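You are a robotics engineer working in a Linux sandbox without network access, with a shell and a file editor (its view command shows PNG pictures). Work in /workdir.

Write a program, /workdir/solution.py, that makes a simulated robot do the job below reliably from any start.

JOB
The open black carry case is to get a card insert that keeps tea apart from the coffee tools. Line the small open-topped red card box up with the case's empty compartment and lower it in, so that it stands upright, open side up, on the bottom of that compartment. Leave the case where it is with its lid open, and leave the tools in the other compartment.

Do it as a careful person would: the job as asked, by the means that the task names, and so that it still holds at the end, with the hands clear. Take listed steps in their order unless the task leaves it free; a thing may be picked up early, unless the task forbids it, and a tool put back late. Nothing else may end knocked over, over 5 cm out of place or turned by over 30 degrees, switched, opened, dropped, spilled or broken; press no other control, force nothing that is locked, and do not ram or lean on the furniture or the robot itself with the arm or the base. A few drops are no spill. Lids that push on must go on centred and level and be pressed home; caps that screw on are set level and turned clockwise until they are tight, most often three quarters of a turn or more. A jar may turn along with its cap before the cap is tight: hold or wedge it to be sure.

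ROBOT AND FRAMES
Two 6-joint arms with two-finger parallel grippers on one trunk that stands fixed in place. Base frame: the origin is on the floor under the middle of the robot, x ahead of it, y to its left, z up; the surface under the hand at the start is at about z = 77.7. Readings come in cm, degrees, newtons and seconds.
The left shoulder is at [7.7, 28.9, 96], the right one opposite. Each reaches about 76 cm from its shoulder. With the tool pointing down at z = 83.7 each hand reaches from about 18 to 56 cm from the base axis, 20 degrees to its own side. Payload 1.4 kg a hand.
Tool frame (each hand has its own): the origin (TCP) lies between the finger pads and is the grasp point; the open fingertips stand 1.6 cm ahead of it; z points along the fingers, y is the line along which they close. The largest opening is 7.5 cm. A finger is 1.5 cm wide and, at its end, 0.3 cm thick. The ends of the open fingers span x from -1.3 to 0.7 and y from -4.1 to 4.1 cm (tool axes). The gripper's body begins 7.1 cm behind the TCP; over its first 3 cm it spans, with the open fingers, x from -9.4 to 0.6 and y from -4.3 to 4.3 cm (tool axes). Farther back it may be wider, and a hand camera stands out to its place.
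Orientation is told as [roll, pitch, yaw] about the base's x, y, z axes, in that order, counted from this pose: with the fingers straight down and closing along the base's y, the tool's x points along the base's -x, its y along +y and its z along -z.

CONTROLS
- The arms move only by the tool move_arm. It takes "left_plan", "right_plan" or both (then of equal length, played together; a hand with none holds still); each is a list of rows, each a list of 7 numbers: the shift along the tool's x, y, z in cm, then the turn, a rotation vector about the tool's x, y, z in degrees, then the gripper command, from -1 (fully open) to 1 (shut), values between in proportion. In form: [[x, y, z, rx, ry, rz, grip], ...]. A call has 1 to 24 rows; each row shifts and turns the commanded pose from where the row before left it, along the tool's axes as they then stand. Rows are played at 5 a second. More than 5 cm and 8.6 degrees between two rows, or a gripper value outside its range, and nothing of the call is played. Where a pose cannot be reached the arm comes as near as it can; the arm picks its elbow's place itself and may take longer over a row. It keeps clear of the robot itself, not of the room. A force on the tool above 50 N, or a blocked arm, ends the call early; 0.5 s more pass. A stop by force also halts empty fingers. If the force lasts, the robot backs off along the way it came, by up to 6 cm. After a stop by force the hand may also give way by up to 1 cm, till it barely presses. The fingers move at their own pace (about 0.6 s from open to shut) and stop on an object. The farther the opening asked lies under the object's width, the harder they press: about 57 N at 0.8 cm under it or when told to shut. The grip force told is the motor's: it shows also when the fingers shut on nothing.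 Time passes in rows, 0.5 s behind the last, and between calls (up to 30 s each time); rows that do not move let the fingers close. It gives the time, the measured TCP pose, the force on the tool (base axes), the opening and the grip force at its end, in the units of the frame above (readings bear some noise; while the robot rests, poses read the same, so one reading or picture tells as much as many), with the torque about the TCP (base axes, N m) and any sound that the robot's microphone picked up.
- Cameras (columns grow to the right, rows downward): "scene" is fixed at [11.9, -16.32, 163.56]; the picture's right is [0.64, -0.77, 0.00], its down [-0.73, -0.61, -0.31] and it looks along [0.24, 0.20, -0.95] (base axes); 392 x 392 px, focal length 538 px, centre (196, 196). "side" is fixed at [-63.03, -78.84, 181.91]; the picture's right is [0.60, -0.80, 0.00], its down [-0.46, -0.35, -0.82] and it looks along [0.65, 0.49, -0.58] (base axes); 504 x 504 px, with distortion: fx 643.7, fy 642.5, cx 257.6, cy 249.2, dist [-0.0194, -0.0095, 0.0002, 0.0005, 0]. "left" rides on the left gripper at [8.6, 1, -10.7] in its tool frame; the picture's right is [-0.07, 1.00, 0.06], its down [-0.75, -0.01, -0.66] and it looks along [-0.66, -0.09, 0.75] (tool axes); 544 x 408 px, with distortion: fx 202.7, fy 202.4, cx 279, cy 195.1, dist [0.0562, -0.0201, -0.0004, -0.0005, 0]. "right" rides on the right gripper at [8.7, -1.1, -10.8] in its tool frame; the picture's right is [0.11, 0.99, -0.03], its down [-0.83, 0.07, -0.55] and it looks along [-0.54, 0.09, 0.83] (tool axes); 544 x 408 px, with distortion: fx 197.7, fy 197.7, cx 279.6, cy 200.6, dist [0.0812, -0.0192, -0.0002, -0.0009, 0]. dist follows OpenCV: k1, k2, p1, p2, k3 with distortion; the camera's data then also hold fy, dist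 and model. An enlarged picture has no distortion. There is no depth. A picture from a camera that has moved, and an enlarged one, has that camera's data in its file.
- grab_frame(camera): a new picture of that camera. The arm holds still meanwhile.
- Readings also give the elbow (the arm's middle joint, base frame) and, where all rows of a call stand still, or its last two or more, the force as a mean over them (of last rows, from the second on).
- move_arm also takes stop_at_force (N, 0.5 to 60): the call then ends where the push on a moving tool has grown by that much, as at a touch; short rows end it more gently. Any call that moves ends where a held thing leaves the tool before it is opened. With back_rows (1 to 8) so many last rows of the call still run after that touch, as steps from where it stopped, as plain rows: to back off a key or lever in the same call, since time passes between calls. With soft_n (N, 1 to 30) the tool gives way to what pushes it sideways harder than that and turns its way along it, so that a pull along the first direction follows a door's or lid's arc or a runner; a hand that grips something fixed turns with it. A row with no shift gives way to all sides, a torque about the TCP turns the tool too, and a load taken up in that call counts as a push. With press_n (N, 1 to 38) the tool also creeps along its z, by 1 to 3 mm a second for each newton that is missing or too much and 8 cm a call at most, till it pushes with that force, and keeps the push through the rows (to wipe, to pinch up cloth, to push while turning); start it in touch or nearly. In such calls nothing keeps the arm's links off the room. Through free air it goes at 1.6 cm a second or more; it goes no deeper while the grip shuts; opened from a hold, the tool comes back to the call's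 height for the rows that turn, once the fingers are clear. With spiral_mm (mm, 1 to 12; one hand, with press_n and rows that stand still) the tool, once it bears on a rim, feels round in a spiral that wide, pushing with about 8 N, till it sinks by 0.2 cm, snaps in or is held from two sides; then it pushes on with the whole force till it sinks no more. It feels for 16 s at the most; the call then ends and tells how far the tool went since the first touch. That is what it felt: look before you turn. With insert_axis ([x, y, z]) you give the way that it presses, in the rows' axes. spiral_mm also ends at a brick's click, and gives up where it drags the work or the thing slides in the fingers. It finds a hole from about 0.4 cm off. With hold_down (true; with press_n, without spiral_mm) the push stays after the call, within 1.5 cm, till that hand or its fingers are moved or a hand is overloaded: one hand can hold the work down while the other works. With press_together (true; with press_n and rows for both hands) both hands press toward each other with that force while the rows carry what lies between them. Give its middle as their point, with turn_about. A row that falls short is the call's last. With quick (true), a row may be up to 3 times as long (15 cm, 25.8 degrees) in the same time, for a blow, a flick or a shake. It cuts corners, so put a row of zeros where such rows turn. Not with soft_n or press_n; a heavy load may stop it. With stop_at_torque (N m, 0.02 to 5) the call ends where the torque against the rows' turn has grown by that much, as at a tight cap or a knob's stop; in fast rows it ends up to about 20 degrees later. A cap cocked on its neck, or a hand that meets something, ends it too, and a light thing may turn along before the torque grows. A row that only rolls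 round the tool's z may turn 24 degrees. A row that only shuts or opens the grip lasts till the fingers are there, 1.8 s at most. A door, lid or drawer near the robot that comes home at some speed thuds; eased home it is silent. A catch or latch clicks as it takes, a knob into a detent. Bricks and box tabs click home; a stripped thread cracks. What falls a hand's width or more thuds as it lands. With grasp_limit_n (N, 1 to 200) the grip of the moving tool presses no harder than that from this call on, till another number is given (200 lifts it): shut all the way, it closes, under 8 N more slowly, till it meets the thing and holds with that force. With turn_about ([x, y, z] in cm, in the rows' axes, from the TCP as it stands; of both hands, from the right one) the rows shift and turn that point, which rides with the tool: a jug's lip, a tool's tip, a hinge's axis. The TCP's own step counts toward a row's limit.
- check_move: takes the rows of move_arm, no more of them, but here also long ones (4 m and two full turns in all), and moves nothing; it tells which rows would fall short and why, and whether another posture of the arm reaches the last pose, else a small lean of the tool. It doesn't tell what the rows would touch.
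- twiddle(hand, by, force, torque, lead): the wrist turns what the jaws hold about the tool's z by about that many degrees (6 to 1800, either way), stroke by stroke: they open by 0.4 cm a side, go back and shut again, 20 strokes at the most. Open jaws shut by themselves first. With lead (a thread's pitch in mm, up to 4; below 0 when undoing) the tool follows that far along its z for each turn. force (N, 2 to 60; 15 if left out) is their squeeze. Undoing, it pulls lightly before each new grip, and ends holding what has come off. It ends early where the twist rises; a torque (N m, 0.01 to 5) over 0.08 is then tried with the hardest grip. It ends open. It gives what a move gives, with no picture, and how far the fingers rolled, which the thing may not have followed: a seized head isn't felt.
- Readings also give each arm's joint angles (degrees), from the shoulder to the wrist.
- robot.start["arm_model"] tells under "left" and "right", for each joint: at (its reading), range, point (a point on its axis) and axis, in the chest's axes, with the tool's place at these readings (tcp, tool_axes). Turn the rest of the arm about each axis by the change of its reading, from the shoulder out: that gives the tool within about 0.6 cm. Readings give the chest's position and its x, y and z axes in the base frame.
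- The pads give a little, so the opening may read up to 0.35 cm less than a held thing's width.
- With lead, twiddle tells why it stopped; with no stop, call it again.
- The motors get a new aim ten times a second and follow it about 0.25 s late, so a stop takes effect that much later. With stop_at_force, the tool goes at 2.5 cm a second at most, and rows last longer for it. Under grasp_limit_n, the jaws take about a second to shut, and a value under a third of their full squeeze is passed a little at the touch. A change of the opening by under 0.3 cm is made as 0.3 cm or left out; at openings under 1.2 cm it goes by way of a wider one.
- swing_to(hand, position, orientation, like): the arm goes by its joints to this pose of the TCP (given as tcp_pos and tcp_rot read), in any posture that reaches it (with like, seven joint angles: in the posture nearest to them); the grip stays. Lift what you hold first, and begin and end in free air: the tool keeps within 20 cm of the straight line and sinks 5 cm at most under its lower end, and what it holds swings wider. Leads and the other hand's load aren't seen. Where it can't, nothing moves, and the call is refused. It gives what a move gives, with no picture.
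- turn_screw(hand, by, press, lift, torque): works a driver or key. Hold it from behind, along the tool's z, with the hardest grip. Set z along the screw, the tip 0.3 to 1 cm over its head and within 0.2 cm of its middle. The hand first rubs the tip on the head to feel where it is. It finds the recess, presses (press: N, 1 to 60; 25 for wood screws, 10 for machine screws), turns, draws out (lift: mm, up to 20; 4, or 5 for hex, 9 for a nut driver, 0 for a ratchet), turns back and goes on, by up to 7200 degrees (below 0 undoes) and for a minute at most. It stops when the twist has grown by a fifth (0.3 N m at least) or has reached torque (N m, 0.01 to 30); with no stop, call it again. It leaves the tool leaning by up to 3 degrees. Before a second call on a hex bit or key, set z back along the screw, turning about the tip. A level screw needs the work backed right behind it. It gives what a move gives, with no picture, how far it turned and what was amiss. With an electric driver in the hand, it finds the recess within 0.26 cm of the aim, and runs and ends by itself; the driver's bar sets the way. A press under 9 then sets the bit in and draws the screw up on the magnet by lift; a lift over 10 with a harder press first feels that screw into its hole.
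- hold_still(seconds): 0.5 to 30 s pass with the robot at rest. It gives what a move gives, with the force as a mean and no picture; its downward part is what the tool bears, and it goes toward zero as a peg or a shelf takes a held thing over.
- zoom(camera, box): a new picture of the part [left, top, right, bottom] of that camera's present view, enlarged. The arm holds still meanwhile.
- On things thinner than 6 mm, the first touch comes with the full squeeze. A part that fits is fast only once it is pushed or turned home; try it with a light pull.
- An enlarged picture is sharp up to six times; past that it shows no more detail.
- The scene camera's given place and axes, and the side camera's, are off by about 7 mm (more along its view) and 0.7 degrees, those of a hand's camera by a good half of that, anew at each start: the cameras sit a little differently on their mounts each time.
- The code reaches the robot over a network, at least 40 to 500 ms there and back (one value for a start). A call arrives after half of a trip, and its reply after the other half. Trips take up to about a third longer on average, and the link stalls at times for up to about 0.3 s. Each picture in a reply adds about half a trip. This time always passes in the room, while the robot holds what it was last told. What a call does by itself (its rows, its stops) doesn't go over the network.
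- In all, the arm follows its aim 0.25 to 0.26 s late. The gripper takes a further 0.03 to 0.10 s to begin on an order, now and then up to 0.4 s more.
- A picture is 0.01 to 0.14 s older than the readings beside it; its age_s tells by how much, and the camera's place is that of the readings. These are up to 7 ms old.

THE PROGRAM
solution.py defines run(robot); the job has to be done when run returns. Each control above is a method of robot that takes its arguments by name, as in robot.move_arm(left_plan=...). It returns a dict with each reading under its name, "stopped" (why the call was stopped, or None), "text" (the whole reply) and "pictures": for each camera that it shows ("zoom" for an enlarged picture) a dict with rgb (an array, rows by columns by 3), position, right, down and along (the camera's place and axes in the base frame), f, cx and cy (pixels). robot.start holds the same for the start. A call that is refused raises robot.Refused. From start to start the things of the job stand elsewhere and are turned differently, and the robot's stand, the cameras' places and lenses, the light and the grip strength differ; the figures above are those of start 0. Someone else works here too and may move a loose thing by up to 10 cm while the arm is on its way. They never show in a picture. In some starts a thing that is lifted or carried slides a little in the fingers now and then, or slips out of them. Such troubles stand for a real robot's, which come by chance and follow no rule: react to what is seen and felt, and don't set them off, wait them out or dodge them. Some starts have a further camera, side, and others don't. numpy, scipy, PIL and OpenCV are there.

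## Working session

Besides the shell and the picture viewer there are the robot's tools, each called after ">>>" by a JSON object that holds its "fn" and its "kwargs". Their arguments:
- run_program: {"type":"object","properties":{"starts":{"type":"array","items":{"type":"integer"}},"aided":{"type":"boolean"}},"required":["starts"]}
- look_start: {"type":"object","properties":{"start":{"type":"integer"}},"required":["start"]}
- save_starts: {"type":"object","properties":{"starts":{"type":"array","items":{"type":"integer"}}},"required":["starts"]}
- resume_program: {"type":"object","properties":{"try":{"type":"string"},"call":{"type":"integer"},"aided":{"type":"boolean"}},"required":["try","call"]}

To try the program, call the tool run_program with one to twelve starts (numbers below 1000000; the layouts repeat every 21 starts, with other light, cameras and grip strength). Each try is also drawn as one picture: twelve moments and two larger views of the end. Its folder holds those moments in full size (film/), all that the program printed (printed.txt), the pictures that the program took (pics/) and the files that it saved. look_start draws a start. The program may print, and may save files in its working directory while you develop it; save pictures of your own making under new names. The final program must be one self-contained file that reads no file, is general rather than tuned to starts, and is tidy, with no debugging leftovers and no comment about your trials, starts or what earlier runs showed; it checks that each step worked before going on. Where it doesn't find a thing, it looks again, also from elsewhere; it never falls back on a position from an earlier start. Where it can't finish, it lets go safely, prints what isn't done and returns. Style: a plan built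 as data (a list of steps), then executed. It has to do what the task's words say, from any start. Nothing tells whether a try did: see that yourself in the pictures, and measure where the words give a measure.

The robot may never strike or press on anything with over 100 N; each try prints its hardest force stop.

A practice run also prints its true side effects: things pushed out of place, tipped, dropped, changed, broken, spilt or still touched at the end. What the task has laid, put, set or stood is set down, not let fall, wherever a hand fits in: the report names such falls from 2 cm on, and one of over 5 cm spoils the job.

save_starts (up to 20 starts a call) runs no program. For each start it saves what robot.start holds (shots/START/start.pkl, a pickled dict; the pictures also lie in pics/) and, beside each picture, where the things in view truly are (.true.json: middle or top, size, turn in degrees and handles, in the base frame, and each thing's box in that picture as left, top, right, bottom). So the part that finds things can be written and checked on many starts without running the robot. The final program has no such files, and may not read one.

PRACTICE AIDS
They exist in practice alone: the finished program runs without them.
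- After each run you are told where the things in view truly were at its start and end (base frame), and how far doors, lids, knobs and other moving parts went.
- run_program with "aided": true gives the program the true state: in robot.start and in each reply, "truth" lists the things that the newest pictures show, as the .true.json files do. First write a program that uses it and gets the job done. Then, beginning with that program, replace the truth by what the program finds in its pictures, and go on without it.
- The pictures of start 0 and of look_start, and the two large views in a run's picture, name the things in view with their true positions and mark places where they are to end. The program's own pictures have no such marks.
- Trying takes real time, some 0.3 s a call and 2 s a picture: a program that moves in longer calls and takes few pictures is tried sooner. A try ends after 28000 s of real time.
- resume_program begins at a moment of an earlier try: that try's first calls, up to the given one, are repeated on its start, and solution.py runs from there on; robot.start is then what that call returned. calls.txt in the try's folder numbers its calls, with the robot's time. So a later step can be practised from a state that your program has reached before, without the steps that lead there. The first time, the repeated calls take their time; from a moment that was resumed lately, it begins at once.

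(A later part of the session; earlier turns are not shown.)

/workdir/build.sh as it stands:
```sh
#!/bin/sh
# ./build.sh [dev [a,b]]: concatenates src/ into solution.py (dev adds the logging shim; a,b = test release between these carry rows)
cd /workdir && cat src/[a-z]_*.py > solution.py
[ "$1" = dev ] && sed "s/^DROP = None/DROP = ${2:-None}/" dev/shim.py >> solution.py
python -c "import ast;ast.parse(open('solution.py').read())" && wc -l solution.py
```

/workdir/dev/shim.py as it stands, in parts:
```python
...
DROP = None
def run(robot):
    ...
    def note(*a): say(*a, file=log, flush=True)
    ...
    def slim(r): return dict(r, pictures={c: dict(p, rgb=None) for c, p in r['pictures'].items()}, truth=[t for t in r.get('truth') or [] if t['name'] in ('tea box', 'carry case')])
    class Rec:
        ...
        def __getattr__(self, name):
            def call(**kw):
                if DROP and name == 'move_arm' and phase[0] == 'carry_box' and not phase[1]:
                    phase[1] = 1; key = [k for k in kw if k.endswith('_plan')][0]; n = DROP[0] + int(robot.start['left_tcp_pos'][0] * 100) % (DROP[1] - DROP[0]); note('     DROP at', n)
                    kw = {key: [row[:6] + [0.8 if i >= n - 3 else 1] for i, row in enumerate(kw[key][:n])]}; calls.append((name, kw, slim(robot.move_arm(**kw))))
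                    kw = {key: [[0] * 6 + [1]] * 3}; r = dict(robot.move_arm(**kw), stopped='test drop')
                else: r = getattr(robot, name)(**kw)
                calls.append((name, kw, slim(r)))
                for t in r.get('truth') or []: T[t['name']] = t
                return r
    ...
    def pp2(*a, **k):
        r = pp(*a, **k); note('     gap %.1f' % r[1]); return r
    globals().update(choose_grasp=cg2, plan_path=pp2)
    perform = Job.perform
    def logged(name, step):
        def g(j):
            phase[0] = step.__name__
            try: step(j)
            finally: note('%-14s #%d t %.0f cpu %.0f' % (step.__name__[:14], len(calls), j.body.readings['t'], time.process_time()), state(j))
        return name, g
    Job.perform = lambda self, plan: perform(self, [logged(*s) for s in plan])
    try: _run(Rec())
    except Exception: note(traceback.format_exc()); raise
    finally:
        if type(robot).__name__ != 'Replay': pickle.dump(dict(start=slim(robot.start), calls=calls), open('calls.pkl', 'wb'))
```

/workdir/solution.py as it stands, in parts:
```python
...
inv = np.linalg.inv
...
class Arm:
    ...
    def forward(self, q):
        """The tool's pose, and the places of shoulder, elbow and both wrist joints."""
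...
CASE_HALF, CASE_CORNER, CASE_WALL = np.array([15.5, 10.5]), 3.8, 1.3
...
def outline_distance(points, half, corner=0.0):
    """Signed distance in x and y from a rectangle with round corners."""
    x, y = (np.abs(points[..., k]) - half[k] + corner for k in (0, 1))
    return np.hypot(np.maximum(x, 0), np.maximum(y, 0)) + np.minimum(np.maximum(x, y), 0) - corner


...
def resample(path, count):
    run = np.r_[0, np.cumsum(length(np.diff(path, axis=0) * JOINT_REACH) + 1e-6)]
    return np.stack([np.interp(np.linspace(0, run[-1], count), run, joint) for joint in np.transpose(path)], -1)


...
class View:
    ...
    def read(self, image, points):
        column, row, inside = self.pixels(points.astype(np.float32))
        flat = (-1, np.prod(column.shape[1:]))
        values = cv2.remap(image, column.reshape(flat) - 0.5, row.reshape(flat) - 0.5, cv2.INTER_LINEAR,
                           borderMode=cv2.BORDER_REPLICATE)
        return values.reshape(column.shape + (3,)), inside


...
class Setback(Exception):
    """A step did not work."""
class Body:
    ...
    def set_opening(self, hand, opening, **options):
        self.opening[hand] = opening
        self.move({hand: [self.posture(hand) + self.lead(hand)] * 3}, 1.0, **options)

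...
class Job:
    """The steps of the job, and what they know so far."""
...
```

```bash
cd /workdir; python dev/summ.py 014; cat runs/014_start75/log.txt; cat runs/014_start75/printed.txt; tail -12 runs/014_start75/calls.txt | cut -c1-200
```

```text
38(L17) c113/28/26/6/4/27/24 l1.1 L5 gap2.5 pt0 rot[1 -1 -0][2 -1 0] arr[-0.1 -0.2 0.4] low[0.1 -0.1 0.3] t2 f0.8 end[7.8 0 4.9] 0 0 minb16  
68(L5) c142/28/32/3/28/27/29 l5.4 S31 gap2.7 pt3 rot[-3 -0 0][-2 -1 1] arr[0.3 0.2 0.3] low[0.3 0.2 0.2] t1 f0.7 end[7.5 -0.3 4.4] 0 0 minb5  
75(L12) c157/37/35/2/30/33/31 c144/37/42/11/38/38/36 l7.5 S41 gap2.8 pt1 rot[-2 1 -1]None arr[1.3 0.4 6.6] lowNone end[6 -0.7 4.5] 1 0 minb18 1 
82(L19) c129/35/34/2/33/35/30 l10.9 S50 gap2.7 pt0 rot[0 1 1][1 -2 1] arr[0.3 -0 0 ] low[0.3 0.1 0.1] t1 f0.8 end[8.3 -0.2 4.8] 0 0 minb17  
83(L20) c146/31/28/3/29/31/25 r11.1 S40 gap2.6 pt0 rot[-1 -1 -0][-2 -1 0] arr[-0.2 -0.3 -0.1] low[-0.2 -0.1 0.1] t4 f0.8 end[7.7 -0.2 4.4] 0 0 minb14  
84(L0) c157/25/23/3/20/23/19 r3.1 S17 gap2.7 pt0 rot[1 1 -0][2 -1 -0] arr[-0.1 -0.2 0.1] low[-0 -0.2 0.2] t1 f0.8 end[8.1 0.5 4.8] 0 0 minb0  
87(L3) c163/30/30/6/25/29/27 c159/26/26/9/25/24/23 l5.0 S26 gap2.7 pt0 rot[-0 -0 1][1 -4 0] arr[0.1 -0.1 0 ] low[0.2 -0 0 ] t1 f0.8 end[7 0.1 4.5] 0 0 minb0 1 
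92(L8) c147/39/40/1/16/38/38 c142/37/38/10/34/35/4 r14.5 S50 gap2.3 pt0 rot[2 1 0][1 -1 0] arr[-0.1 0.1 0.4] low[-0 -0 0.4] t2 f0.7 end[6.9 -0.4 4.3] 1 0 minb0 1 
raise_hands    #2 t 5 cpu 0 
     search case 157 [ 53.06   7.1  354.23  72.52   0.97 105.85   1.  ]
find_case      #5 t 5 cpu 4 
     search box 37 [  1.01  51.21 -15.08   3.82  -0.04  -0.02  64.73]
     search box 35 [  1.    50.98 -15.34   4.32  -0.64  -0.14  65.01]
     search box 2 [  0.99  46.42 -13.26   3.29  -0.06  -0.25  68.26]
     search box 30 [  1.    50.78 -15.11   4.18 -40.     0.15  64.27]
     search box 33 [  1.    50.88 -15.27   4.26  -0.48 -17.09  64.08]
     search box 31 [  0.99  50.87 -15.42   4.43  -1.36   0.17  64.77]
find_box       #5 t 5 cpu 15 true [  0.15 -22.37   3.8 ] yaw -20 tilt 0 foot 0.0 | err [0.25 0.01 0.04] 0.6 tilt 0
     shine scene -1 0.152
     shine left -1 0.101
     shine right -1 0.065
find_empty_com #5 t 5 cpu 15 true [  0.15 -22.37   3.8 ] yaw -20 tilt 0 foot 0.0 | err [0.25 0.01 0.04] 0.6 tilt 0
raise_hands    #5 t 5 cpu 15 true [  0.15 -22.37   3.8 ] yaw -20 tilt 0 foot 0.0 | err [0.25 0.01 0.04] 0.6 tilt 0
     grasp left 7.5 [-6.28 -0.01  6.97] lean 41 to [ 7.34 -0.    0.77]
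     gap 4.9
     obs c 69/0 b 31/0
     obs c 69/0 b 33/0
reach_over_box #10 t 28 cpu 17 true [  0.15 -22.37   3.8 ] yaw -20 tilt 0 foot 0.0 | err [0.2  0.03 0.02] 0.6 tilt 0 | l w 4.20 F [1.1, -0.6, 0.8] grip [ 6.07  1.21 13.66] j [-0.2 -0.7 -0.4  1.6  0.4 -2.6]
     obs c 74/0 b 25/0
     obs c 74/0 b 25/0
line_up_finger #15 t 33 cpu 18 true [  0.15 -22.37   3.8 ] yaw -20 tilt 0 foot 0.0 | err [ 0.16 -0.01  0.02] 0.4 tilt 0 | l w 4.20 F [-5.0, 4.7, 2.2] grip [ 6.07  0.2  10.24] j [-0.6 -0.7 -0.2  1.6  0.  -2.9]
     obs c 71/0 b 19/0
     obs c 71/0 b 18/0
pinch_wall     #21 t 40 cpu 19 true [ -0.02 -22.69   3.8 ] yaw -20 tilt 1 foot 0.0 | err [0.28 0.26 0.01] 0.4 tilt 0 | l w 0.28 F [1.3, -0.9, 0.7] grip [6.45 0.06 6.77] j [-0.6 -0.6  0.   1.3 -0.2 -2.8] rot [-0.  0. -0.]
     obs c 73/0 b 22/0
     obs c 73/0 b 24/0
lift_box       #26 t 43 cpu 20 true [ -0.35 -22.42   7.2 ] yaw -20 tilt 1 foot 3.3 | err [ 0.13 -0.04 -0.01] -0.2 tilt 2 | l w 0.28 F [8.5, -8.6, -3.0] grip [6.75 0.16 6.89] j [-0.6 -0.6  0.2  1.2 -0.3 -2.8] rot [-2.  1. -1.]
     gap 2.8
carry_box      #28 t 54 cpu 21 true [ 5.98 -0.68  4.5 ] yaw 1 tilt 0 foot 0.8 | err [1.28 0.41 6.57] -0.9 tilt 0 | l w 0.00 F [-0.1, 0.3, 0.2] grip [6.75 0.16 6.89] j [-0.6 -0.6  0.2  1.2 -0.3 -2.8] rot [-2.  1. -1.]
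>> Could not carry the box over: stopped in row 6 (left hand): the held thing left the tool; the commanded pose is now the measured one.
let_go         #29 t 55 cpu 21 true [ 5.98 -0.68  4.5 ] yaw 1 tilt 0 foot 0.8 | err [1.25 0.41 0.06] -0.9 tilt 0 | l w 2.80 F [0.5, -0.4, -0.2] grip [ 6.76  0.09 13.4 ] j [-0.6 -0.6  0.2  1.2 -0.3 -2.8]
lift_hand      #30 t 58 cpu 21 true [ 5.98 -0.68  4.5 ] yaw 1 tilt 0 foot 0.8 | err [1.25 0.41 0.06] -0.9 tilt 0 | l w 2.80 F [0.0, -0.2, -2.6] grip [ 6.82  0.22 19.2 ] j [-0.6 -0.6  0.2  1.2 -0.3 -2.8]
     gap 4.5
withdraw       #32 t 65 cpu 21 true [ 5.98 -0.68  4.5 ] yaw 1 tilt 0 foot 0.8 | err [1.25 0.41 0.06] -0.9 tilt 0
raise_hands    #32 t 65 cpu 21 true [ 5.98 -0.68  4.5 ] yaw 1 tilt 0 foot 0.8 | err [1.25 0.41 0.06] -0.9 tilt 0
     search case 144 [ 53.58   7.23  -5.47  72.31   0.97 105.39   1.01]
find_case      #35 t 65 cpu 23 
     search box 37 [ 1.01 59.93  5.93  4.08  0.08  0.14 86.75]
     search box 42 [ 1.01 59.59  5.88  4.53 -0.14  0.67 85.66]
     search box 11 [  1.01  67.7    5.69   3.52  -9.13   0.1  266.68]
     search box 38 [  1.01  59.6    5.88   4.59 -39.15  -0.58 266.06]
     search box 38 [  1.01  59.52   5.86   4.59   0.11 -18.04 266.72]
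     search box 36 [ 1.01 59.43  5.89  4.65 -0.05  0.05 87.16]
find_box       #35 t 65 cpu 34 true [ 5.98 -0.68  4.5 ] yaw 1 tilt 0 foot 0.8 | err [ 0.07 -0.11  0.04] 0.1 tilt 1
find_empty_com #35 t 65 cpu 34 true [ 5.98 -0.68  4.5 ] yaw 1 tilt 0 foot 0.8 | err [ 0.07 -0.11  0.04] 0.1 tilt 1
>> Done: the box stands upright in the empty compartment.
Could not carry the box over: stopped in row 6 (left hand): the held thing left the tool; the commanded pose is now the measured one.
Done: the box stands upright in the empty compartment.
24 43.4 s grab_frame
25 43.7 s grab_frame
26 44.0 s grab_frame
27 51.3 s move_arm
28 53.7 s move_arm
29 55.2 s move_arm
30 57.5 s move_arm
31 63.3 s move_arm
32 64.6 s move_arm
33 64.8 s grab_frame
34 65.0 s grab_frame
35 65.3 s grab_frame
```

View /workdir/runs/014_start75/film.png

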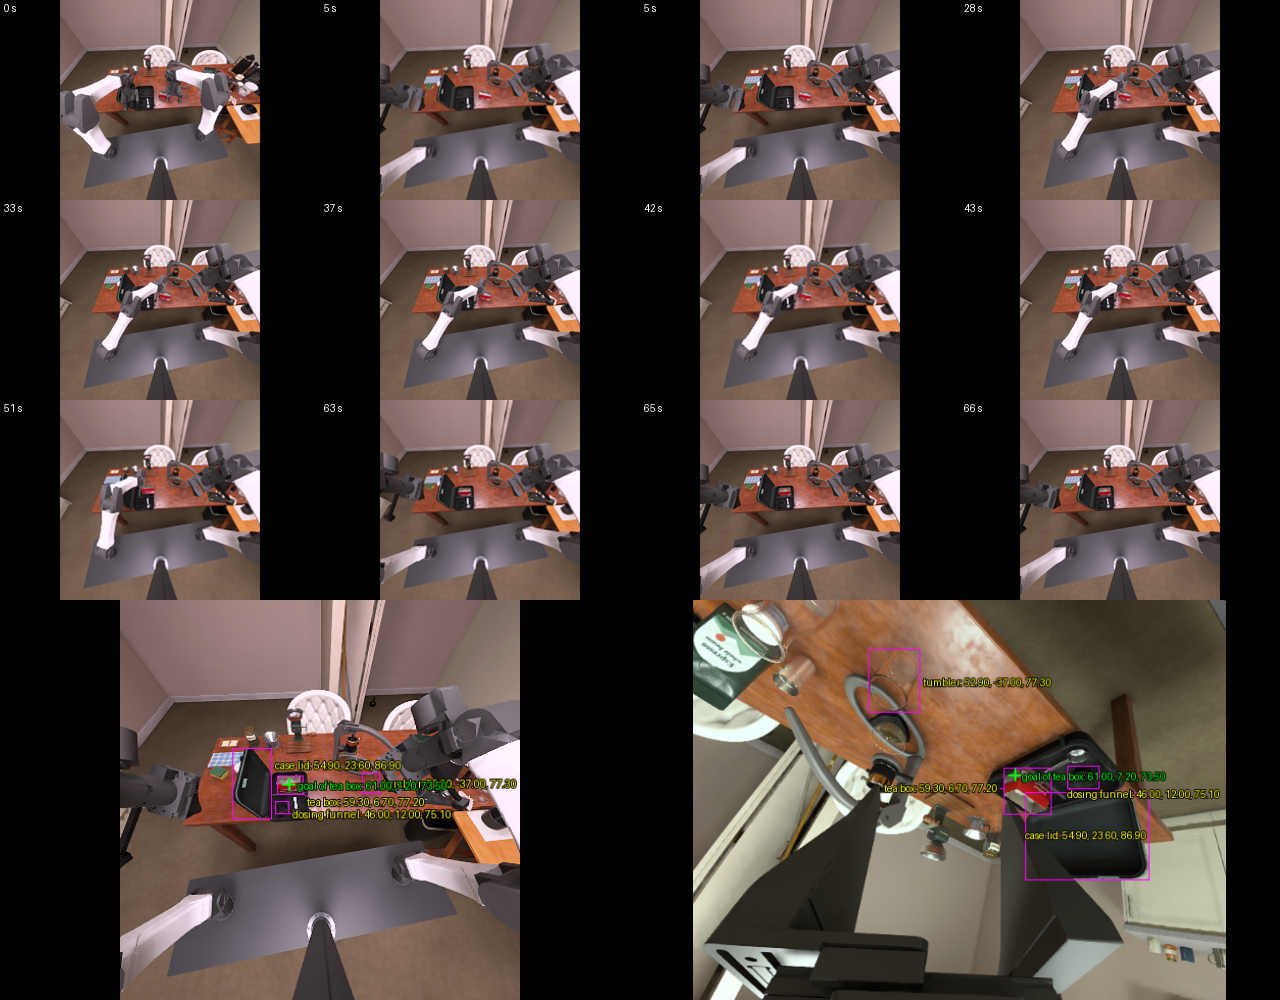

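```bash
cd /workdir && python - <<'E'
s=open('dev/shim.py').read()
a=s.index("                if DROP and name == 'move_arm'"); b=s.index("                calls.append((name, kw, slim(r)))")
s=s[:a]+"                r = getattr(robot, name)(**kw)\n"+s[b:]
s=s.replace("""note('     gap %.1f' % r[1]); return r
""","""note('     gap %.1f' % r[1])
        if DROP and k.get('held') is not None and not phase[1]:
            phase[1] = 1; d = DROP[0] + (DROP[1] - DROP[0]) * (int(robot.start['left_tcp_pos'][0] * 100) % 11) / 10
            path = resample(r[0], 200); c = a[1].case
            dist = outline_distance((inv(c.pose) @ a[0].forward(path)[0] @ k['held'])[:, :3, 3], CASE_HALF * c.size, CASE_CORNER)
            n = max((dist < d).argmax(), 2); note('     DROP at', d, n)
            return resample(path[:n], max(n // 7, 3)), r[1]
        return r
    look = Job.look
    def look2(j):
        if phase[1] == 1:
            phase[1] = 2; j.body.set_opening(j.grasp.hand, 1.6); j.body.set_opening(j.grasp.hand, 0); raise Setback('test drop')
        look(j)
    Job.look = look2
""")
open('dev/shim.py','w').write(s)
E
sed -i 's/a,b = test release between these carry rows/a,b = test release when the box middle is between a and b cm outside the case outline/' build.sh; ./build.sh dev -3,2; grep -n "^DROP" solution.py
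```

```text
1421 solution.py
1354:DROP = -3,2
```

>>> {"fn": "run_program", "kwargs": {"starts": [64,67,72,74,77,78], "aided": true}}

```text
start 64: the program ran to its end; ended at 286 s after 123 calls; force stops 0; side effects: tea box tipped; tea box was dropped, not set down; picture: runs/015_start64/film.png
truly, at the start (base frame, cm): tea box middle [41.4, -10.3, 74.9], turned -77.0 degrees; carry case right compartment top [52.9, 19.2, 71.9], turned -162.0 degrees; lid middle [63.0, -13.7, 90.5], turned -169.0 degrees; carry case middle [60.0, 21.4, 73.6], turned -162.0 degrees; long life milk carton middle [63.0, -13.7, 80.9], turned -169.0 degrees; case lid middle [64.7, 6.6, 85.3], turned to 105.0 degrees (shut 0.0, open 105.0); steel milk jug middle [52.0, -34.8, 76.8], turned -77.0 degrees; dosing funnel middle [68.4, 20.5, 73.4], turned -160.0 degrees; coffee scoop middle [65.6, 27.2, 72.9], turned -155.0 degrees; zip slider middle [67.3, 35.3, 75.5], slid to 22.31 (shut 0.0, open 22.3); dial middle [66.3, 40.0, 75.7], turned to 0.0 degrees (shut 0.0, open 355.0); kitchen timer middle [66.3, 40.0, 72.8], turned -135.0 degrees; press lever middle [69.7, -32.8, 94.8], turned to -0.0 degrees (shut 0.0, open 110.0)
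truly, at the end (base frame, cm): tea box middle [36.1, 13.6, 2.2], turned -46.0 degrees; carry case right compartment top [52.9, 19.2, 71.9], turned -162.0 degrees; steel milk jug middle [52.0, -34.8, 76.8], turned -77.0 degrees; lid middle [63.0, -13.7, 90.5], turned -169.0 degrees
truly, parts that move: case lid turns from 0 (shut) to 105 (open) degrees: 105 at the start, 105 to 105 on the way, 105 at the end; zip slider slides from 0 (shut) to 223 (open) mm: 223.1 at the start, 223.1 to 223.1 on the way, 223.1 at the end; dial turns from 0 (shut) to 355 (open) degrees: 0 at the start, 0 to 0 on the way, 0 at the end; press lever turns from 0 (shut) to 110 (open) degrees: -0 at the start, -0 to -0 on the way, -0 at the end; press piston slides from -1 (shut) to 83 (open) mm: -0 at the start, -0 to -0 on the way, -0 at the end
Could not bring a hand over the box: the box is not where it was.
Could not carry the box over: test drop.
Could not find the box: it shows from nowhere.
Could not find the box: it shows from nowhere.
Could not find the box: it shows from nowhere.
Could not find the box: it shows from nowhere.
Could not find the box: it shows from nowhere.
Not done: the box does not stand in the empty compartment.

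start 67: the program ran to its end; ended at 128 s after 52 calls; force stops 0; side effects: tea box tipped; tea box was dropped, not set down; picture: runs/015_start67/film.png
truly, at the start (base frame, cm): tea box middle [41.1, -20.8, 75.5], turned -60.0 degrees; carry case right compartment top [50.0, 14.7, 72.5], turned -166.0 degrees; carry case middle [57.3, 16.4, 74.2], turned -166.0 degrees; golden syrup bottle flip lid middle [61.9, -13.0, 88.1], turned to -0.0 degrees (shut 0.0, open 150.0); case lid middle [60.9, 1.4, 85.8], turned to 105.0 degrees (shut 0.0, open 105.0); golden syrup bottle middle [61.9, -13.0, 79.7], turned 98.0 degrees; press lever middle [64.3, -35.4, 95.3], turned to -0.0 degrees (shut 0.0, open 110.0); press piston middle [66.9, -29.0, 88.2], slid to -0.0 (shut -0.1, open 8.2); brew cylinder middle [66.7, -29.3, 86.9], turned -111.0 degrees; dosing funnel middle [65.5, 15.0, 74.2], turned -164.0 degrees; filter basket middle [65.8, -27.0, 82.9], turned 120.0 degrees; coffee scoop middle [63.3, 21.9, 73.6], turned -159.0 degrees; zip slider middle [65.5, 29.7, 76.1], slid to 22.21 (shut 0.0, open 22.2); lever espresso press middle [65.3, -33.1, 84.9], turned -112.0 degrees; cut glass bowl middle [65.2, -31.6, 75.5], turned -83.0 degrees; glass carafe middle [42.1, -53.7, 80.0], turned -94.0 degrees
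truly, at the end (base frame, cm): tea box middle [49.8, 14.4, 75.7], turned -82.0 degrees; carry case right compartment top [50.0, 14.7, 72.5], turned -166.0 degrees; press lever middle [64.3, -35.4, 95.3], turned to -0.0 degrees (shut 0.0, open 110.0); golden syrup bottle flip lid middle [61.9, -13.0, 88.1], turned to -0.0 degrees (shut 0.0, open 150.0); glass carafe middle [42.1, -53.7, 80.0], turned -94.0 degrees
truly, parts that move: golden syrup bottle flip lid turns from 0 (shut) to 150 (open) degrees: -0 at the start, -0 to -0 on the way, -0 at the end; case lid turns from 0 (shut) to 105 (open) degrees: 105 at the start, 105 to 105 on the way, 105 at the end; press lever turns from 0 (shut) to 110 (open) degrees: -0 at the start, -0 to -0 on the way, -0 at the end; press piston slides from -1 (shut) to 82 (open) mm: -0 at the start, -0 to -0 on the way, -0 at the end; zip slider slides from 0 (shut) to 222 (open) mm: 222.1 at the start, 222.1 to 222.1 on the way, 222.1 at the end; mill crank turns from 0 (shut) to 360 (open) degrees: -0 at the start, -0 to -0 on the way, -0 at the end; dial turns from 0 (shut) to 355 (open) degrees: 0 at the start, 0 to 0 on the way, 0 at the end
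Could not carry the box over: test drop.
Could not bring a hand over the box: no hand can take the box where it is.
Could not bring a hand over the box: no hand can take the box where it is.
Could not bring a hand over the box: no hand can take the box where it is.
Could not bring a hand over the box: no hand can take the box where it is.
Could not bring a hand over the box: no hand can take the box where it is.
Could not bring a hand over the box: no hand can take the box where it is.
Not done: the box does not stand in the empty compartment.

start 72: the program ran to its end; ended at 86 s after 69 calls; force stops 0; side effects: none; picture: runs/015_start72/film.png
truly, at the start (base frame, cm): tea box middle [42.6, -12.7, 71.9], turned -97.0 degrees; carry case right compartment top [50.4, 2.7, 69.0], turned -101.0 degrees; zip slider middle [43.4, 22.2, 72.4], slid to 21.39 (shut 0.0, open 21.4); press lever middle [61.5, -41.0, 91.0], turned to -0.0 degrees (shut 0.0, open 110.0); press piston middle [65.3, -35.5, 84.1], slid to -0.0 (shut -0.1, open 7.9); brew cylinder middle [65.1, -35.8, 82.9], turned -125.0 degrees; coffee scoop middle [49.4, 17.1, 70.0], turned -93.0 degrees; carry case middle [51.8, 9.8, 70.6], turned -101.0 degrees; filter basket middle [64.7, -33.5, 79.0], turned 107.0 degrees; lever espresso press middle [62.9, -39.1, 80.9], turned -125.0 degrees; glass carafe middle [42.1, -53.9, 76.2], turned -65.0 degrees; dosing funnel middle [56.3, 16.4, 70.6], turned -98.0 degrees; cut glass bowl middle [64.5, -35.4, 71.8], turned -97.0 degrees; rubber cup pad middle [64.9, -36.1, 69.0], turned -125.0 degrees; case lid middle [66.4, 7.0, 81.8], turned to 105.0 degrees (shut 0.0, open 105.0)
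truly, at the end (base frame, cm): tea box middle [50.4, 2.8, 72.6], turned -10.0 degrees; carry case right compartment top [50.4, 2.7, 69.0], turned -101.0 degrees; press lever middle [61.5, -41.0, 91.0], turned to -0.0 degrees (shut 0.0, open 110.0); zip slider middle [43.4, 22.2, 72.4], slid to 21.39 (shut 0.0, open 21.4)
truly, parts that move: zip slider slides from 0 (shut) to 214 (open) mm: 213.9 at the start, 213.9 to 213.9 on the way, 213.9 at the end; press lever turns from 0 (shut) to 110 (open) degrees: -0 at the start, -0 to -0 on the way, -0 at the end; press piston slides from -1 (shut) to 79 (open) mm: -0 at the start, -0 to -0 on the way, -0 at the end; case lid turns from 0 (shut) to 105 (open) degrees: 105 at the start, 105 to 105 on the way, 105 at the end; mill crank turns from 0 (shut) to 360 (open) degrees: -0 at the start, -0 to -0 on the way, -0 at the end; dial turns from 0 (shut) to 355 (open) degrees: 0 at the start, 0 to 0 on the way, 0 at the end
Could not carry the box over: test drop.
Done: the box stands upright in the empty compartment.

start 74: the program ran to its end; ended at 162 s after 95 calls; force stops 0; side effects: none; picture: runs/015_start74/film.png
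truly, at the start (base frame, cm): tea box middle [49.0, -11.9, 75.8], turned -89.0 degrees; carry case right compartment top [54.2, 9.4, 72.8], turned -75.0 degrees; zip slider middle [38.5, 24.7, 76.4], slid to 22.54 (shut 0.0, open 22.5); coffee scoop middle [46.6, 22.6, 73.9], turned -67.0 degrees; carry case middle [52.2, 16.7, 74.5], turned -75.0 degrees; dosing funnel middle [53.5, 25.1, 74.4], turned -72.0 degrees; golden syrup bottle middle [47.0, -36.4, 79.8], turned -153.0 degrees; case lid middle [67.4, 20.8, 86.3], turned to 105.0 degrees (shut 0.0, open 105.0); glass carafe middle [54.4, -46.2, 80.3], turned -143.0 degrees; tamping mat middle [49.5, -65.8, 72.2], turned -100.0 degrees; long spoon middle [49.7, -60.1, 72.6], turned -50.0 degrees; coffee leveller middle [48.2, -71.6, 74.2], turned -90.0 degrees
truly, at the end (base frame, cm): tea box middle [54.9, 9.4, 76.6], turned 16.0 degrees; carry case right compartment top [54.2, 9.4, 72.8], turned -75.0 degrees; golden syrup bottle flip lid middle [47.0, -36.4, 88.1], turned to -0.0 degrees (shut 0.0, open 150.0); zip slider middle [38.5, 24.7, 76.4], slid to 22.54 (shut 0.0, open 22.5); golden syrup bottle middle [47.0, -36.4, 79.8], turned -153.0 degrees; coffee scoop middle [46.6, 22.6, 73.9], turned -67.0 degrees
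truly, parts that move: zip slider slides from 0 (shut) to 225 (open) mm: 225.4 at the start, 225.4 to 225.4 on the way, 225.4 at the end; case lid turns from 0 (shut) to 105 (open) degrees: 105 at the start, 105 to 105 on the way, 105 at the end; golden syrup bottle flip lid turns from 0 (shut) to 150 (open) degrees: -0 at the start, -0 to -0 on the way, -0 at the end; press piston slides from -1 (shut) to 84 (open) mm: -0 at the start, -0 to -0 on the way, -0 at the end; press lever turns from 0 (shut) to 110 (open) degrees: -0 at the start, -0 to -0 on the way, -0 at the end; mill crank turns from 0 (shut) to 360 (open) degrees: -0 at the start, -0 to -0 on the way, -0 at the end; dial turns from 0 (shut) to 355 (open) degrees: 0 at the start, 0 to 0 on the way, 0 at the end
Could not carry the box over: test drop.
Done: the box stands upright in the empty compartment.

start 77: the program ran to its end; ended at 177 s after 113 calls; force stops 0; side effects: none; picture: runs/015_start77/film.png
truly, at the start (base frame, cm): tea box middle [37.0, -6.9, 76.9], turned -116.0 degrees; carry case right compartment top [61.4, 18.3, 73.9], turned 12.0 degrees; zip slider middle [45.3, 3.5, 77.5], slid to 22.46 (shut 0.0, open 22.5); dosing funnel middle [45.7, 18.4, 75.5], turned 14.0 degrees; coffee scoop middle [47.8, 11.4, 74.9], turned 19.0 degrees; case lid middle [50.8, 32.0, 87.4], turned to 105.0 degrees (shut 0.0, open 105.0); steel milk jug middle [59.1, -8.9, 78.3], turned 53.0 degrees; carry case middle [54.0, 16.7, 75.6], turned 12.0 degrees; press lever middle [63.7, -31.2, 97.0], turned to -0.0 degrees (shut 0.0, open 110.0); press piston middle [67.2, -25.1, 89.7], slid to -0.0 (shut -0.1, open 8.3); brew cylinder middle [67.0, -25.4, 88.4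], turned -120.0 degrees; filter basket middle [66.4, -23.0, 84.4], turned 112.0 degrees; cut glass bowl middle [63.7, -28.2, 76.9], turned -74.0 degrees; lever espresso press middle [65.0, -29.0, 86.4], turned -121.0 degrees; rubber cup pad middle [64.4, -28.7, 74.0], turned -102.0 degrees; glass carafe middle [50.4, -48.7, 81.4], turned -98.0 degrees
truly, at the end (base frame, cm): tea box middle [60.3, 18.0, 77.7], turned -78.0 degrees; carry case right compartment top [61.4, 18.3, 73.9], turned 12.0 degrees; case lid middle [50.8, 32.0, 87.4], turned to 105.0 degrees (shut 0.0, open 105.0); press lever middle [63.7, -31.2, 97.0], turned to -0.0 degrees (shut 0.0, open 110.0); dosing funnel middle [45.7, 18.4, 75.5], turned 15.0 degrees; coffee scoop middle [47.8, 11.4, 74.9], turned 20.0 degrees; glass carafe middle [50.4, -48.7, 81.4], turned -98.0 degrees
truly, parts that move: zip slider slides from 0 (shut) to 225 (open) mm: 224.6 at the start, 224.6 to 224.6 on the way, 224.6 at the end; case lid turns from 0 (shut) to 105 (open) degrees: 105 at the start, 105 to 105 on the way, 105 at the end; press lever turns from 0 (shut) to 110 (open) degrees: -0 at the start, -0 to -0 on the way, -0 at the end; press piston slides from -1 (shut) to 83 (open) mm: -0 at the start, -0 to -0 on the way, -0 at the end; mill crank turns from 0 (shut) to 360 (open) degrees: -0 at the start, -0 to -0 on the way, -0 at the end; dial turns from 0 (shut) to 355 (open) degrees: 0 at the start, 0 to 0 on the way, 0 at the end
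Could not line the fingers up with a wall of the box: the box is not where it was.
Could not carry the box over: test drop.
Done: the box stands upright in the empty compartment.

start 78: the program ran to its end; ended at 111 s after 67 calls; force stops 0; side effects: none; picture: runs/015_start78/film.png
truly, at the start (base frame, cm): tea box middle [46.3, -2.4, 81.1], turned 164.0 degrees; carry case right compartment top [44.0, 14.7, 77.9], turned -98.0 degrees; carry case middle [45.2, 22.7, 79.7], turned -98.0 degrees; zip slider middle [35.2, 36.2, 81.7], slid to 24.01 (shut 0.0, open 24.0); coffee scoop middle [42.2, 30.8, 79.0], turned -91.0 degrees; dosing funnel middle [50.0, 30.3, 79.6], turned -96.0 degrees; case lid middle [61.8, 20.2, 92.3], turned to 105.0 degrees (shut 0.0, open 105.0); glass carafe middle [57.5, -51.1, 85.9], turned -64.0 degrees; lid middle [54.3, -20.1, 97.8], turned 44.0 degrees; long life milk carton middle [54.3, -20.1, 87.5], turned 44.0 degrees; dial middle [59.6, 43.2, 82.0], turned to 0.0 degrees (shut 0.0, open 355.0); kitchen timer middle [59.6, 43.2, 78.8], turned -124.0 degrees; lid middle [40.3, 55.5, 87.3], turned 126.0 degrees; orange marmalade jar middle [40.3, 55.5, 82.4], turned 126.0 degrees; tamping mat middle [47.9, -73.7, 77.2], turned -96.0 degrees; long spoon middle [47.6, -67.4, 77.7], turned -46.0 degrees
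truly, at the end (base frame, cm): tea box middle [43.9, 14.7, 81.9], turned 172.0 degrees; carry case right compartment top [44.1, 14.7, 77.9], turned -98.0 degrees; lid middle [54.3, -20.1, 97.8], turned 44.0 degrees; zip slider middle [35.2, 36.2, 81.7], slid to 24.01 (shut 0.0, open 24.0); coffee scoop middle [42.2, 30.8, 79.0], turned -91.0 degrees; long life milk carton middle [54.3, -20.1, 87.5], turned 44.0 degrees; carry case middle [45.2, 22.7, 79.7], turned -98.0 degrees; lid middle [40.3, 55.5, 87.3], turned 126.0 degrees; dosing funnel middle [50.0, 30.3, 79.6], turned -96.0 degrees; case lid middle [61.8, 20.2, 92.3], turned to 105.0 degrees (shut 0.0, open 105.0); orange marmalade jar middle [40.3, 55.5, 82.4], turned 126.0 degrees; press lever middle [70.1, -31.6, 102.5], turned to -0.0 degrees (shut 0.0, open 110.0)
truly, parts that move: zip slider slides from 0 (shut) to 240 (open) mm: 240.1 at the start, 240.1 to 240.1 on the way, 240.1 at the end; case lid turns from 0 (shut) to 105 (open) degrees: 105 at the start, 105 to 105 on the way, 105 at the end; dial turns from 0 (shut) to 355 (open) degrees: 0 at the start, 0 to 0 on the way, 0 at the end; press lever turns from 0 (shut) to 110 (open) degrees: -0 at the start, -0 to -0 on the way, -0 at the end; mill crank turns from 0 (shut) to 360 (open) degrees: -0 at the start, -0 to -0 on the way, -0 at the end; press piston slides from -1 (shut) to 89 (open) mm: -0 at the start, -0 to -0 on the way, -0 at the end
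Could not carry the box over: test drop.
Done: the box stands upright in the empty compartment.
```

```bash
cd /workdir; for k in 64 67 72 74 77 78; do echo == $k; grep -v "obs c\|shine" runs/015_start$k/log.txt | grep -A22 "DROP at" | grep -v "raise_hands\|find_empty\|gap \|find_case\|lift_hand\|let_go" | cut -c1-150 | head -15; done
```

```text
== 64
     DROP at -0.5 170
carry_box      #44 t 84 cpu 33 true [ 25.14   0.03 -68.9 ] yaw 26 tilt 90 foot -72.1 | err [-10.08  -0.45  81.16] -38.9 tilt 8 | l w 0.00 F [-2.4, 0.4
>> Could not carry the box over: test drop.
withdraw       #48 t 95 cpu 34 true [ 25.14   0.03 -68.9 ] yaw 26 tilt 90 foot -72.1 | err [-9.94 -0.95 73.43] -38.9 tilt 0
     search case 121 [ 60.69  21.11 196.92  70.28   0.97 105.12   1.01]
     search box 3 [  1.01  59.71 -30.09   3.77   0.07  -0.01  28.54]
     search box 3 [ 1.01 70.42 38.32  4.62  0.24 -1.55 90.45]
     search box 4 [  1.01  79.31 -43.36   3.4   -0.97  -0.4  166.  ]
     search box 10 [  1.01  76.16 -30.7    5.77 -18.66   5.36 194.17]
     search box 4 [  1.01  68.33  37.93   6.75   5.23  10.65 172.02]
     search box 5 [  1.01  65.08  30.69   8.07   5.23 -10.03  95.68]
     search box 0 [  1.01  76.52 -35.11   3.78   0.     0.   163.08]
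     search box 1 [  1.01  75.39 -33.13   4.58   0.18   0.81 165.16]
     search box 4 [  1.01  77.69 -45.74   3.42  -1.17  -0.03 153.74]
     search box 1 [  1.01  46.71 -47.63   5.76   0.73  -0.91  28.57]
== 67
     DROP at -1.0 173
carry_box      #30 t 56 cpu 20 true [7.76 0.13 3.9 ] yaw -6 tilt 90 foot 0.7 | err [ 6.78 -0.49  8.48] -1.8 tilt 7 | l w 0.00 F [-2.6, -0.4, -0.4] gri
>> Could not carry the box over: test drop.
withdraw       #34 t 67 cpu 20 true [7.76 0.13 3.9 ] yaw -6 tilt 90 foot 0.7 | err [ 6.88 -0.93  0.61] -1.8 tilt 0
     search case 124 [ 57.57  17.05 193.11  71.55   0.96 105.18   0.99]
     search box 5 [ 0.99 48.17 14.99  3.73  0.03  0.03 97.06]
     search box 4 [ 0.99 47.62 15.35  4.39  0.54 -0.11 97.17]
     search box 16 [ 0.99 50.01 15.03  4.02  1.96 -0.87 97.3 ]
     search box 12 [ 0.99 50.04 15.05  4.01 50.47 -1.2  97.32]
     search box 7 [ 0.99 45.28 15.56  5.73 10.23  3.83 78.52]
     search box 7 [ 0.99 49.47 14.93  7.34 -4.75 -3.9  97.38]
find_box       #37 t 67 cpu 31 true [7.76 0.13 3.9 ] yaw -6 tilt 90 foot 0.7 | err [0.06 0.13 0.12] 0.2 tilt 92
     grasp left inf [-2.44 -2.84  6.65] lean 90 to [5.72 0.   0.77]
reach_over_box #37 t 67 cpu 32 true [7.76 0.13 3.9 ] yaw -6 tilt 90 foot 0.7 | err [0.06 0.13 0.12] 0.2 tilt 92
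>> Could not bring a hand over the box: no hand can take the box where it is.
== 72
     DROP at -0.5 162
carry_box      #33 t 51 cpu 20 true [15.32 -3.85  8.5 ] yaw -21 tilt 5 foot 4.6 | err [-1.47  1.2   2.6 ] 1.0 tilt 2 | l w 0.22 F [3.2, -4.0, 1.9] gri
>> Could not carry the box over: test drop.
lift_box       #37 t 51 cpu 21 true [15.32 -3.85  8.6 ] yaw -21 tilt 6 foot 4.6 | err [-0.16 -0.32  0.25] -0.1 tilt 7 | l w 0.20 F [2.5, -1.6, -1.3] g
carry_box      #42 t 60 cpu 22 true [ 7.98 -0.18 10.7 ] yaw 0 tilt 3 foot 6.7 | err [-0.16 -0.2   0.19] -1.3 tilt 2 | l w 0.18 F [-3.4, 3.1, -1.8] gri
line_up_box    #47 t 63 cpu 23 true [7.28 0.29 9.6 ] yaw 1 tilt 2 foot 5.8 | err [-0.19 -0.1   0.3 ] -1.0 tilt 0 | l w 0.18 F [4.5, -2.3, -0.1] grip [
lower_box      #59 t 72 cpu 25 true [7.12 0.06 4.5 ] yaw 1 tilt 2 foot 0.7 | err [-0.1  -0.11  0.3 ] -1.0 tilt 1 | l w 0.18 F [-3.3, 2.4, 0.4] grip [-
look           #64 t 77 cpu 26 true [ 7.14 -0.04  4.3 ] yaw 1 tilt 0 foot 0.7 | err [-0.16 -0.15  0.26] -0.8 tilt 2 | l w 2.78 F [-1.3, 1.3, -2.7] gri
withdraw       #66 t 85 cpu 27 true [ 7.14 -0.04  4.3 ] yaw 1 tilt 0 foot 0.7 | err [-0.16 -0.15  0.26] -0.8 tilt 2
check_box      #69 t 85 cpu 28 true [ 7.14 -0.04  4.3 ] yaw 1 tilt 0 foot 0.7 | err [-0.08 -0.17  0.32] -0.6 tilt 2
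>> Done: the box stands upright in the empty compartment.
== 74
     DROP at -2.5 159
carry_box      #32 t 62 cpu 20 true [5.97 0.26 5.3 ] yaw -9 tilt 66 foot 0.8 | err [ 6.54 -1.68  5.2 ] -13.8 tilt 4 | l w 0.00 F [0.4, -0.8, -2.8] gri
>> Could not carry the box over: test drop.
withdraw       #36 t 73 cpu 20 true [5.97 0.26 5.3 ] yaw -9 tilt 66 foot 0.8 | err [ 6.38 -1.9  -0.74] -13.8 tilt 0
     search case 148 [ 52.25  17.27 285.74  72.33   0.97 104.75   1.  ]
     search box 0 [ 1.   54.56  8.87  3.79  0.    0.    7.2 ]
     search box 1 [ 1.   54.54  8.51  4.61 -0.1   1.33  7.44]
     search box 18 [  1.    54.    11.43   5.35 -22.76  -0.7  187.73]
     search box 26 [  1.    54.05  11.48   5.4   25.94  -1.07 187.73]
     search box 10 [  1.    51.49   5.94   6.26  -7.25   6.37 166.6 ]
     search box 5 [ 1.   49.77  4.68  7.33  2.04 -6.26  2.29]
find_box       #39 t 73 cpu 31 true [5.97 0.26 5.3 ] yaw -9 tilt 66 foot 0.8 | err [ 0.07 -0.1   0.1 ] 1.1 tilt 66
     grasp left 0.5 [-0.4  -2.87  6.72] lean 70 to [7.39 0.   0.78]
reach_over_box #44 t 93 cpu 32 true [5.97 0.26 5.3 ] yaw -9 tilt 66 foot 0.8 | err [ 0.07 -0.1   0.1 ] 0.4 tilt 66 | l w 4.22 F [1.8, 0.7, 2.9] grip [
line_up_finger #49 t 98 cpu 33 true [5.97 0.26 5.3 ] yaw -9 tilt 66 foot 0.8 | err [ 0.09 -0.1   0.11] 0.4 tilt 66 | l w 4.22 F [-4.1, 1.3, 2.7] grip 
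== 77
     DROP at -1.5 151
carry_box      #46 t 88 cpu 33 true [ 0.98 -7.88  8.6 ] yaw -8 tilt 7 foot 3.9 | err [ 0.71 -0.56  2.3 ] 0.5 tilt 0 | l w 0.00 F [-1.4, -0.2, -1.5] gr
>> Could not carry the box over: test drop.
withdraw       #50 t 98 cpu 33 true [ 0.98 -7.88  8.6 ] yaw -8 tilt 7 foot 3.9 | err [ 0.69 -0.56 -4.04] 0.5 tilt 0
     search case 122 [ 53.92  16.78  11.64  73.01   0.98 105.37   1.01]
     search box 13 [ 1.01 56.2   8.78  3.82 -0.13  0.11 92.49]
     search box 12 [ 1.01 56.28  8.91  4.63 -0.68  1.49 92.76]
     search box 2 [ 1.01 55.51  8.68  3.41 -0.83 -0.13 93.09]
     search box 37 [  1.01  56.55   9.31   8.71 -38.4   -8.28 273.14]
     search box 40 [ 1.01 56.56  9.26  8.73 -1.41 -9.41 93.43]
     search box 42 [ 1.01 56.55  9.29  8.74 -1.28  8.44 93.02]
find_box       #53 t 98 cpu 45 true [ 0.98 -7.88  8.6 ] yaw -8 tilt 7 foot 3.9 | err [ 0.03 -0.    0.11] -0.6 tilt 9
     grasp left 4.1 [-2.44  2.88  6.76] lean 23 to [6.62 0.   0.78]
reach_over_box #58 t 118 cpu 46 true [ 0.98 -7.88  8.6 ] yaw -8 tilt 7 foot 3.9 | err [0.01 0.06 0.1 ] -0.4 tilt 8 | l w 4.20 F [-12.1, 2.1, -2.3] gri
line_up_finger #64 t 123 cpu 47 true [ 0.98 -7.88  8.6 ] yaw -8 tilt 7 foot 3.9 | err [0.01 0.1  0.09] -0.6 tilt 8 | l w 4.20 F [-8.3, 1.4, 0.0] grip 
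== 78
     DROP at 0.0 143
carry_box      #30 t 60 cpu 18 true [15.84 -0.6   9.4 ] yaw 1 tilt 4 foot 5.1 | err [-0.27  0.15  2.37] -0.6 tilt 2 | l w 0.23 F [1.4, -0.8, 0.1] grip
>> Could not carry the box over: test drop.
lift_box       #34 t 61 cpu 19 true [15.84 -0.6   9.4 ] yaw 1 tilt 5 foot 5.1 | err [0.01 0.1  0.27] 0.1 tilt 5 | l w 0.22 F [-0.9, 1.0, -3.6] grip [0
carry_box      #39 t 72 cpu 21 true [ 8.24 -0.46 10.9 ] yaw 0 tilt 3 foot 6.4 | err [-0.2   0.11 -0.01] -0.1 tilt 2 | l w 0.22 F [3.9, -2.9, -0.4] gri
line_up_box    #43 t 76 cpu 22 true [ 8.12 -0.27 10.2 ] yaw 0 tilt 2 foot 6.0 | err [-0.22  0.1   0.08] -0.3 tilt 1 | l w 0.22 F [6.9, -4.8, -0.7] gri
lower_box      #57 t 92 cpu 24 true [ 8.09 -0.07  5.  ] yaw 0 tilt 1 foot 0.9 | err [-0.22  0.07  0.05] -0.1 tilt 1 | l w 0.22 F [0.2, -0.1, 1.3] grip
look           #62 t 99 cpu 25 true [ 8.1  -0.17  4.9 ] yaw 0 tilt 0 foot 0.9 | err [-0.16  0.13  0.09] 0.4 tilt 2 | l w 2.83 F [-1.4, 1.5, -2.0] grip
withdraw       #64 t 109 cpu 25 true [ 8.1  -0.17  4.9 ] yaw 0 tilt 0 foot 0.9 | err [-0.16  0.13  0.09] 0.4 tilt 2
check_box      #67 t 109 cpu 27 true [ 8.1  -0.17  4.9 ] yaw 0 tilt 0 foot 0.9 | err [-0.03  0.14  0.1 ] 0.2 tilt 1
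>> Done: the box stands upright in the empty compartment.
```

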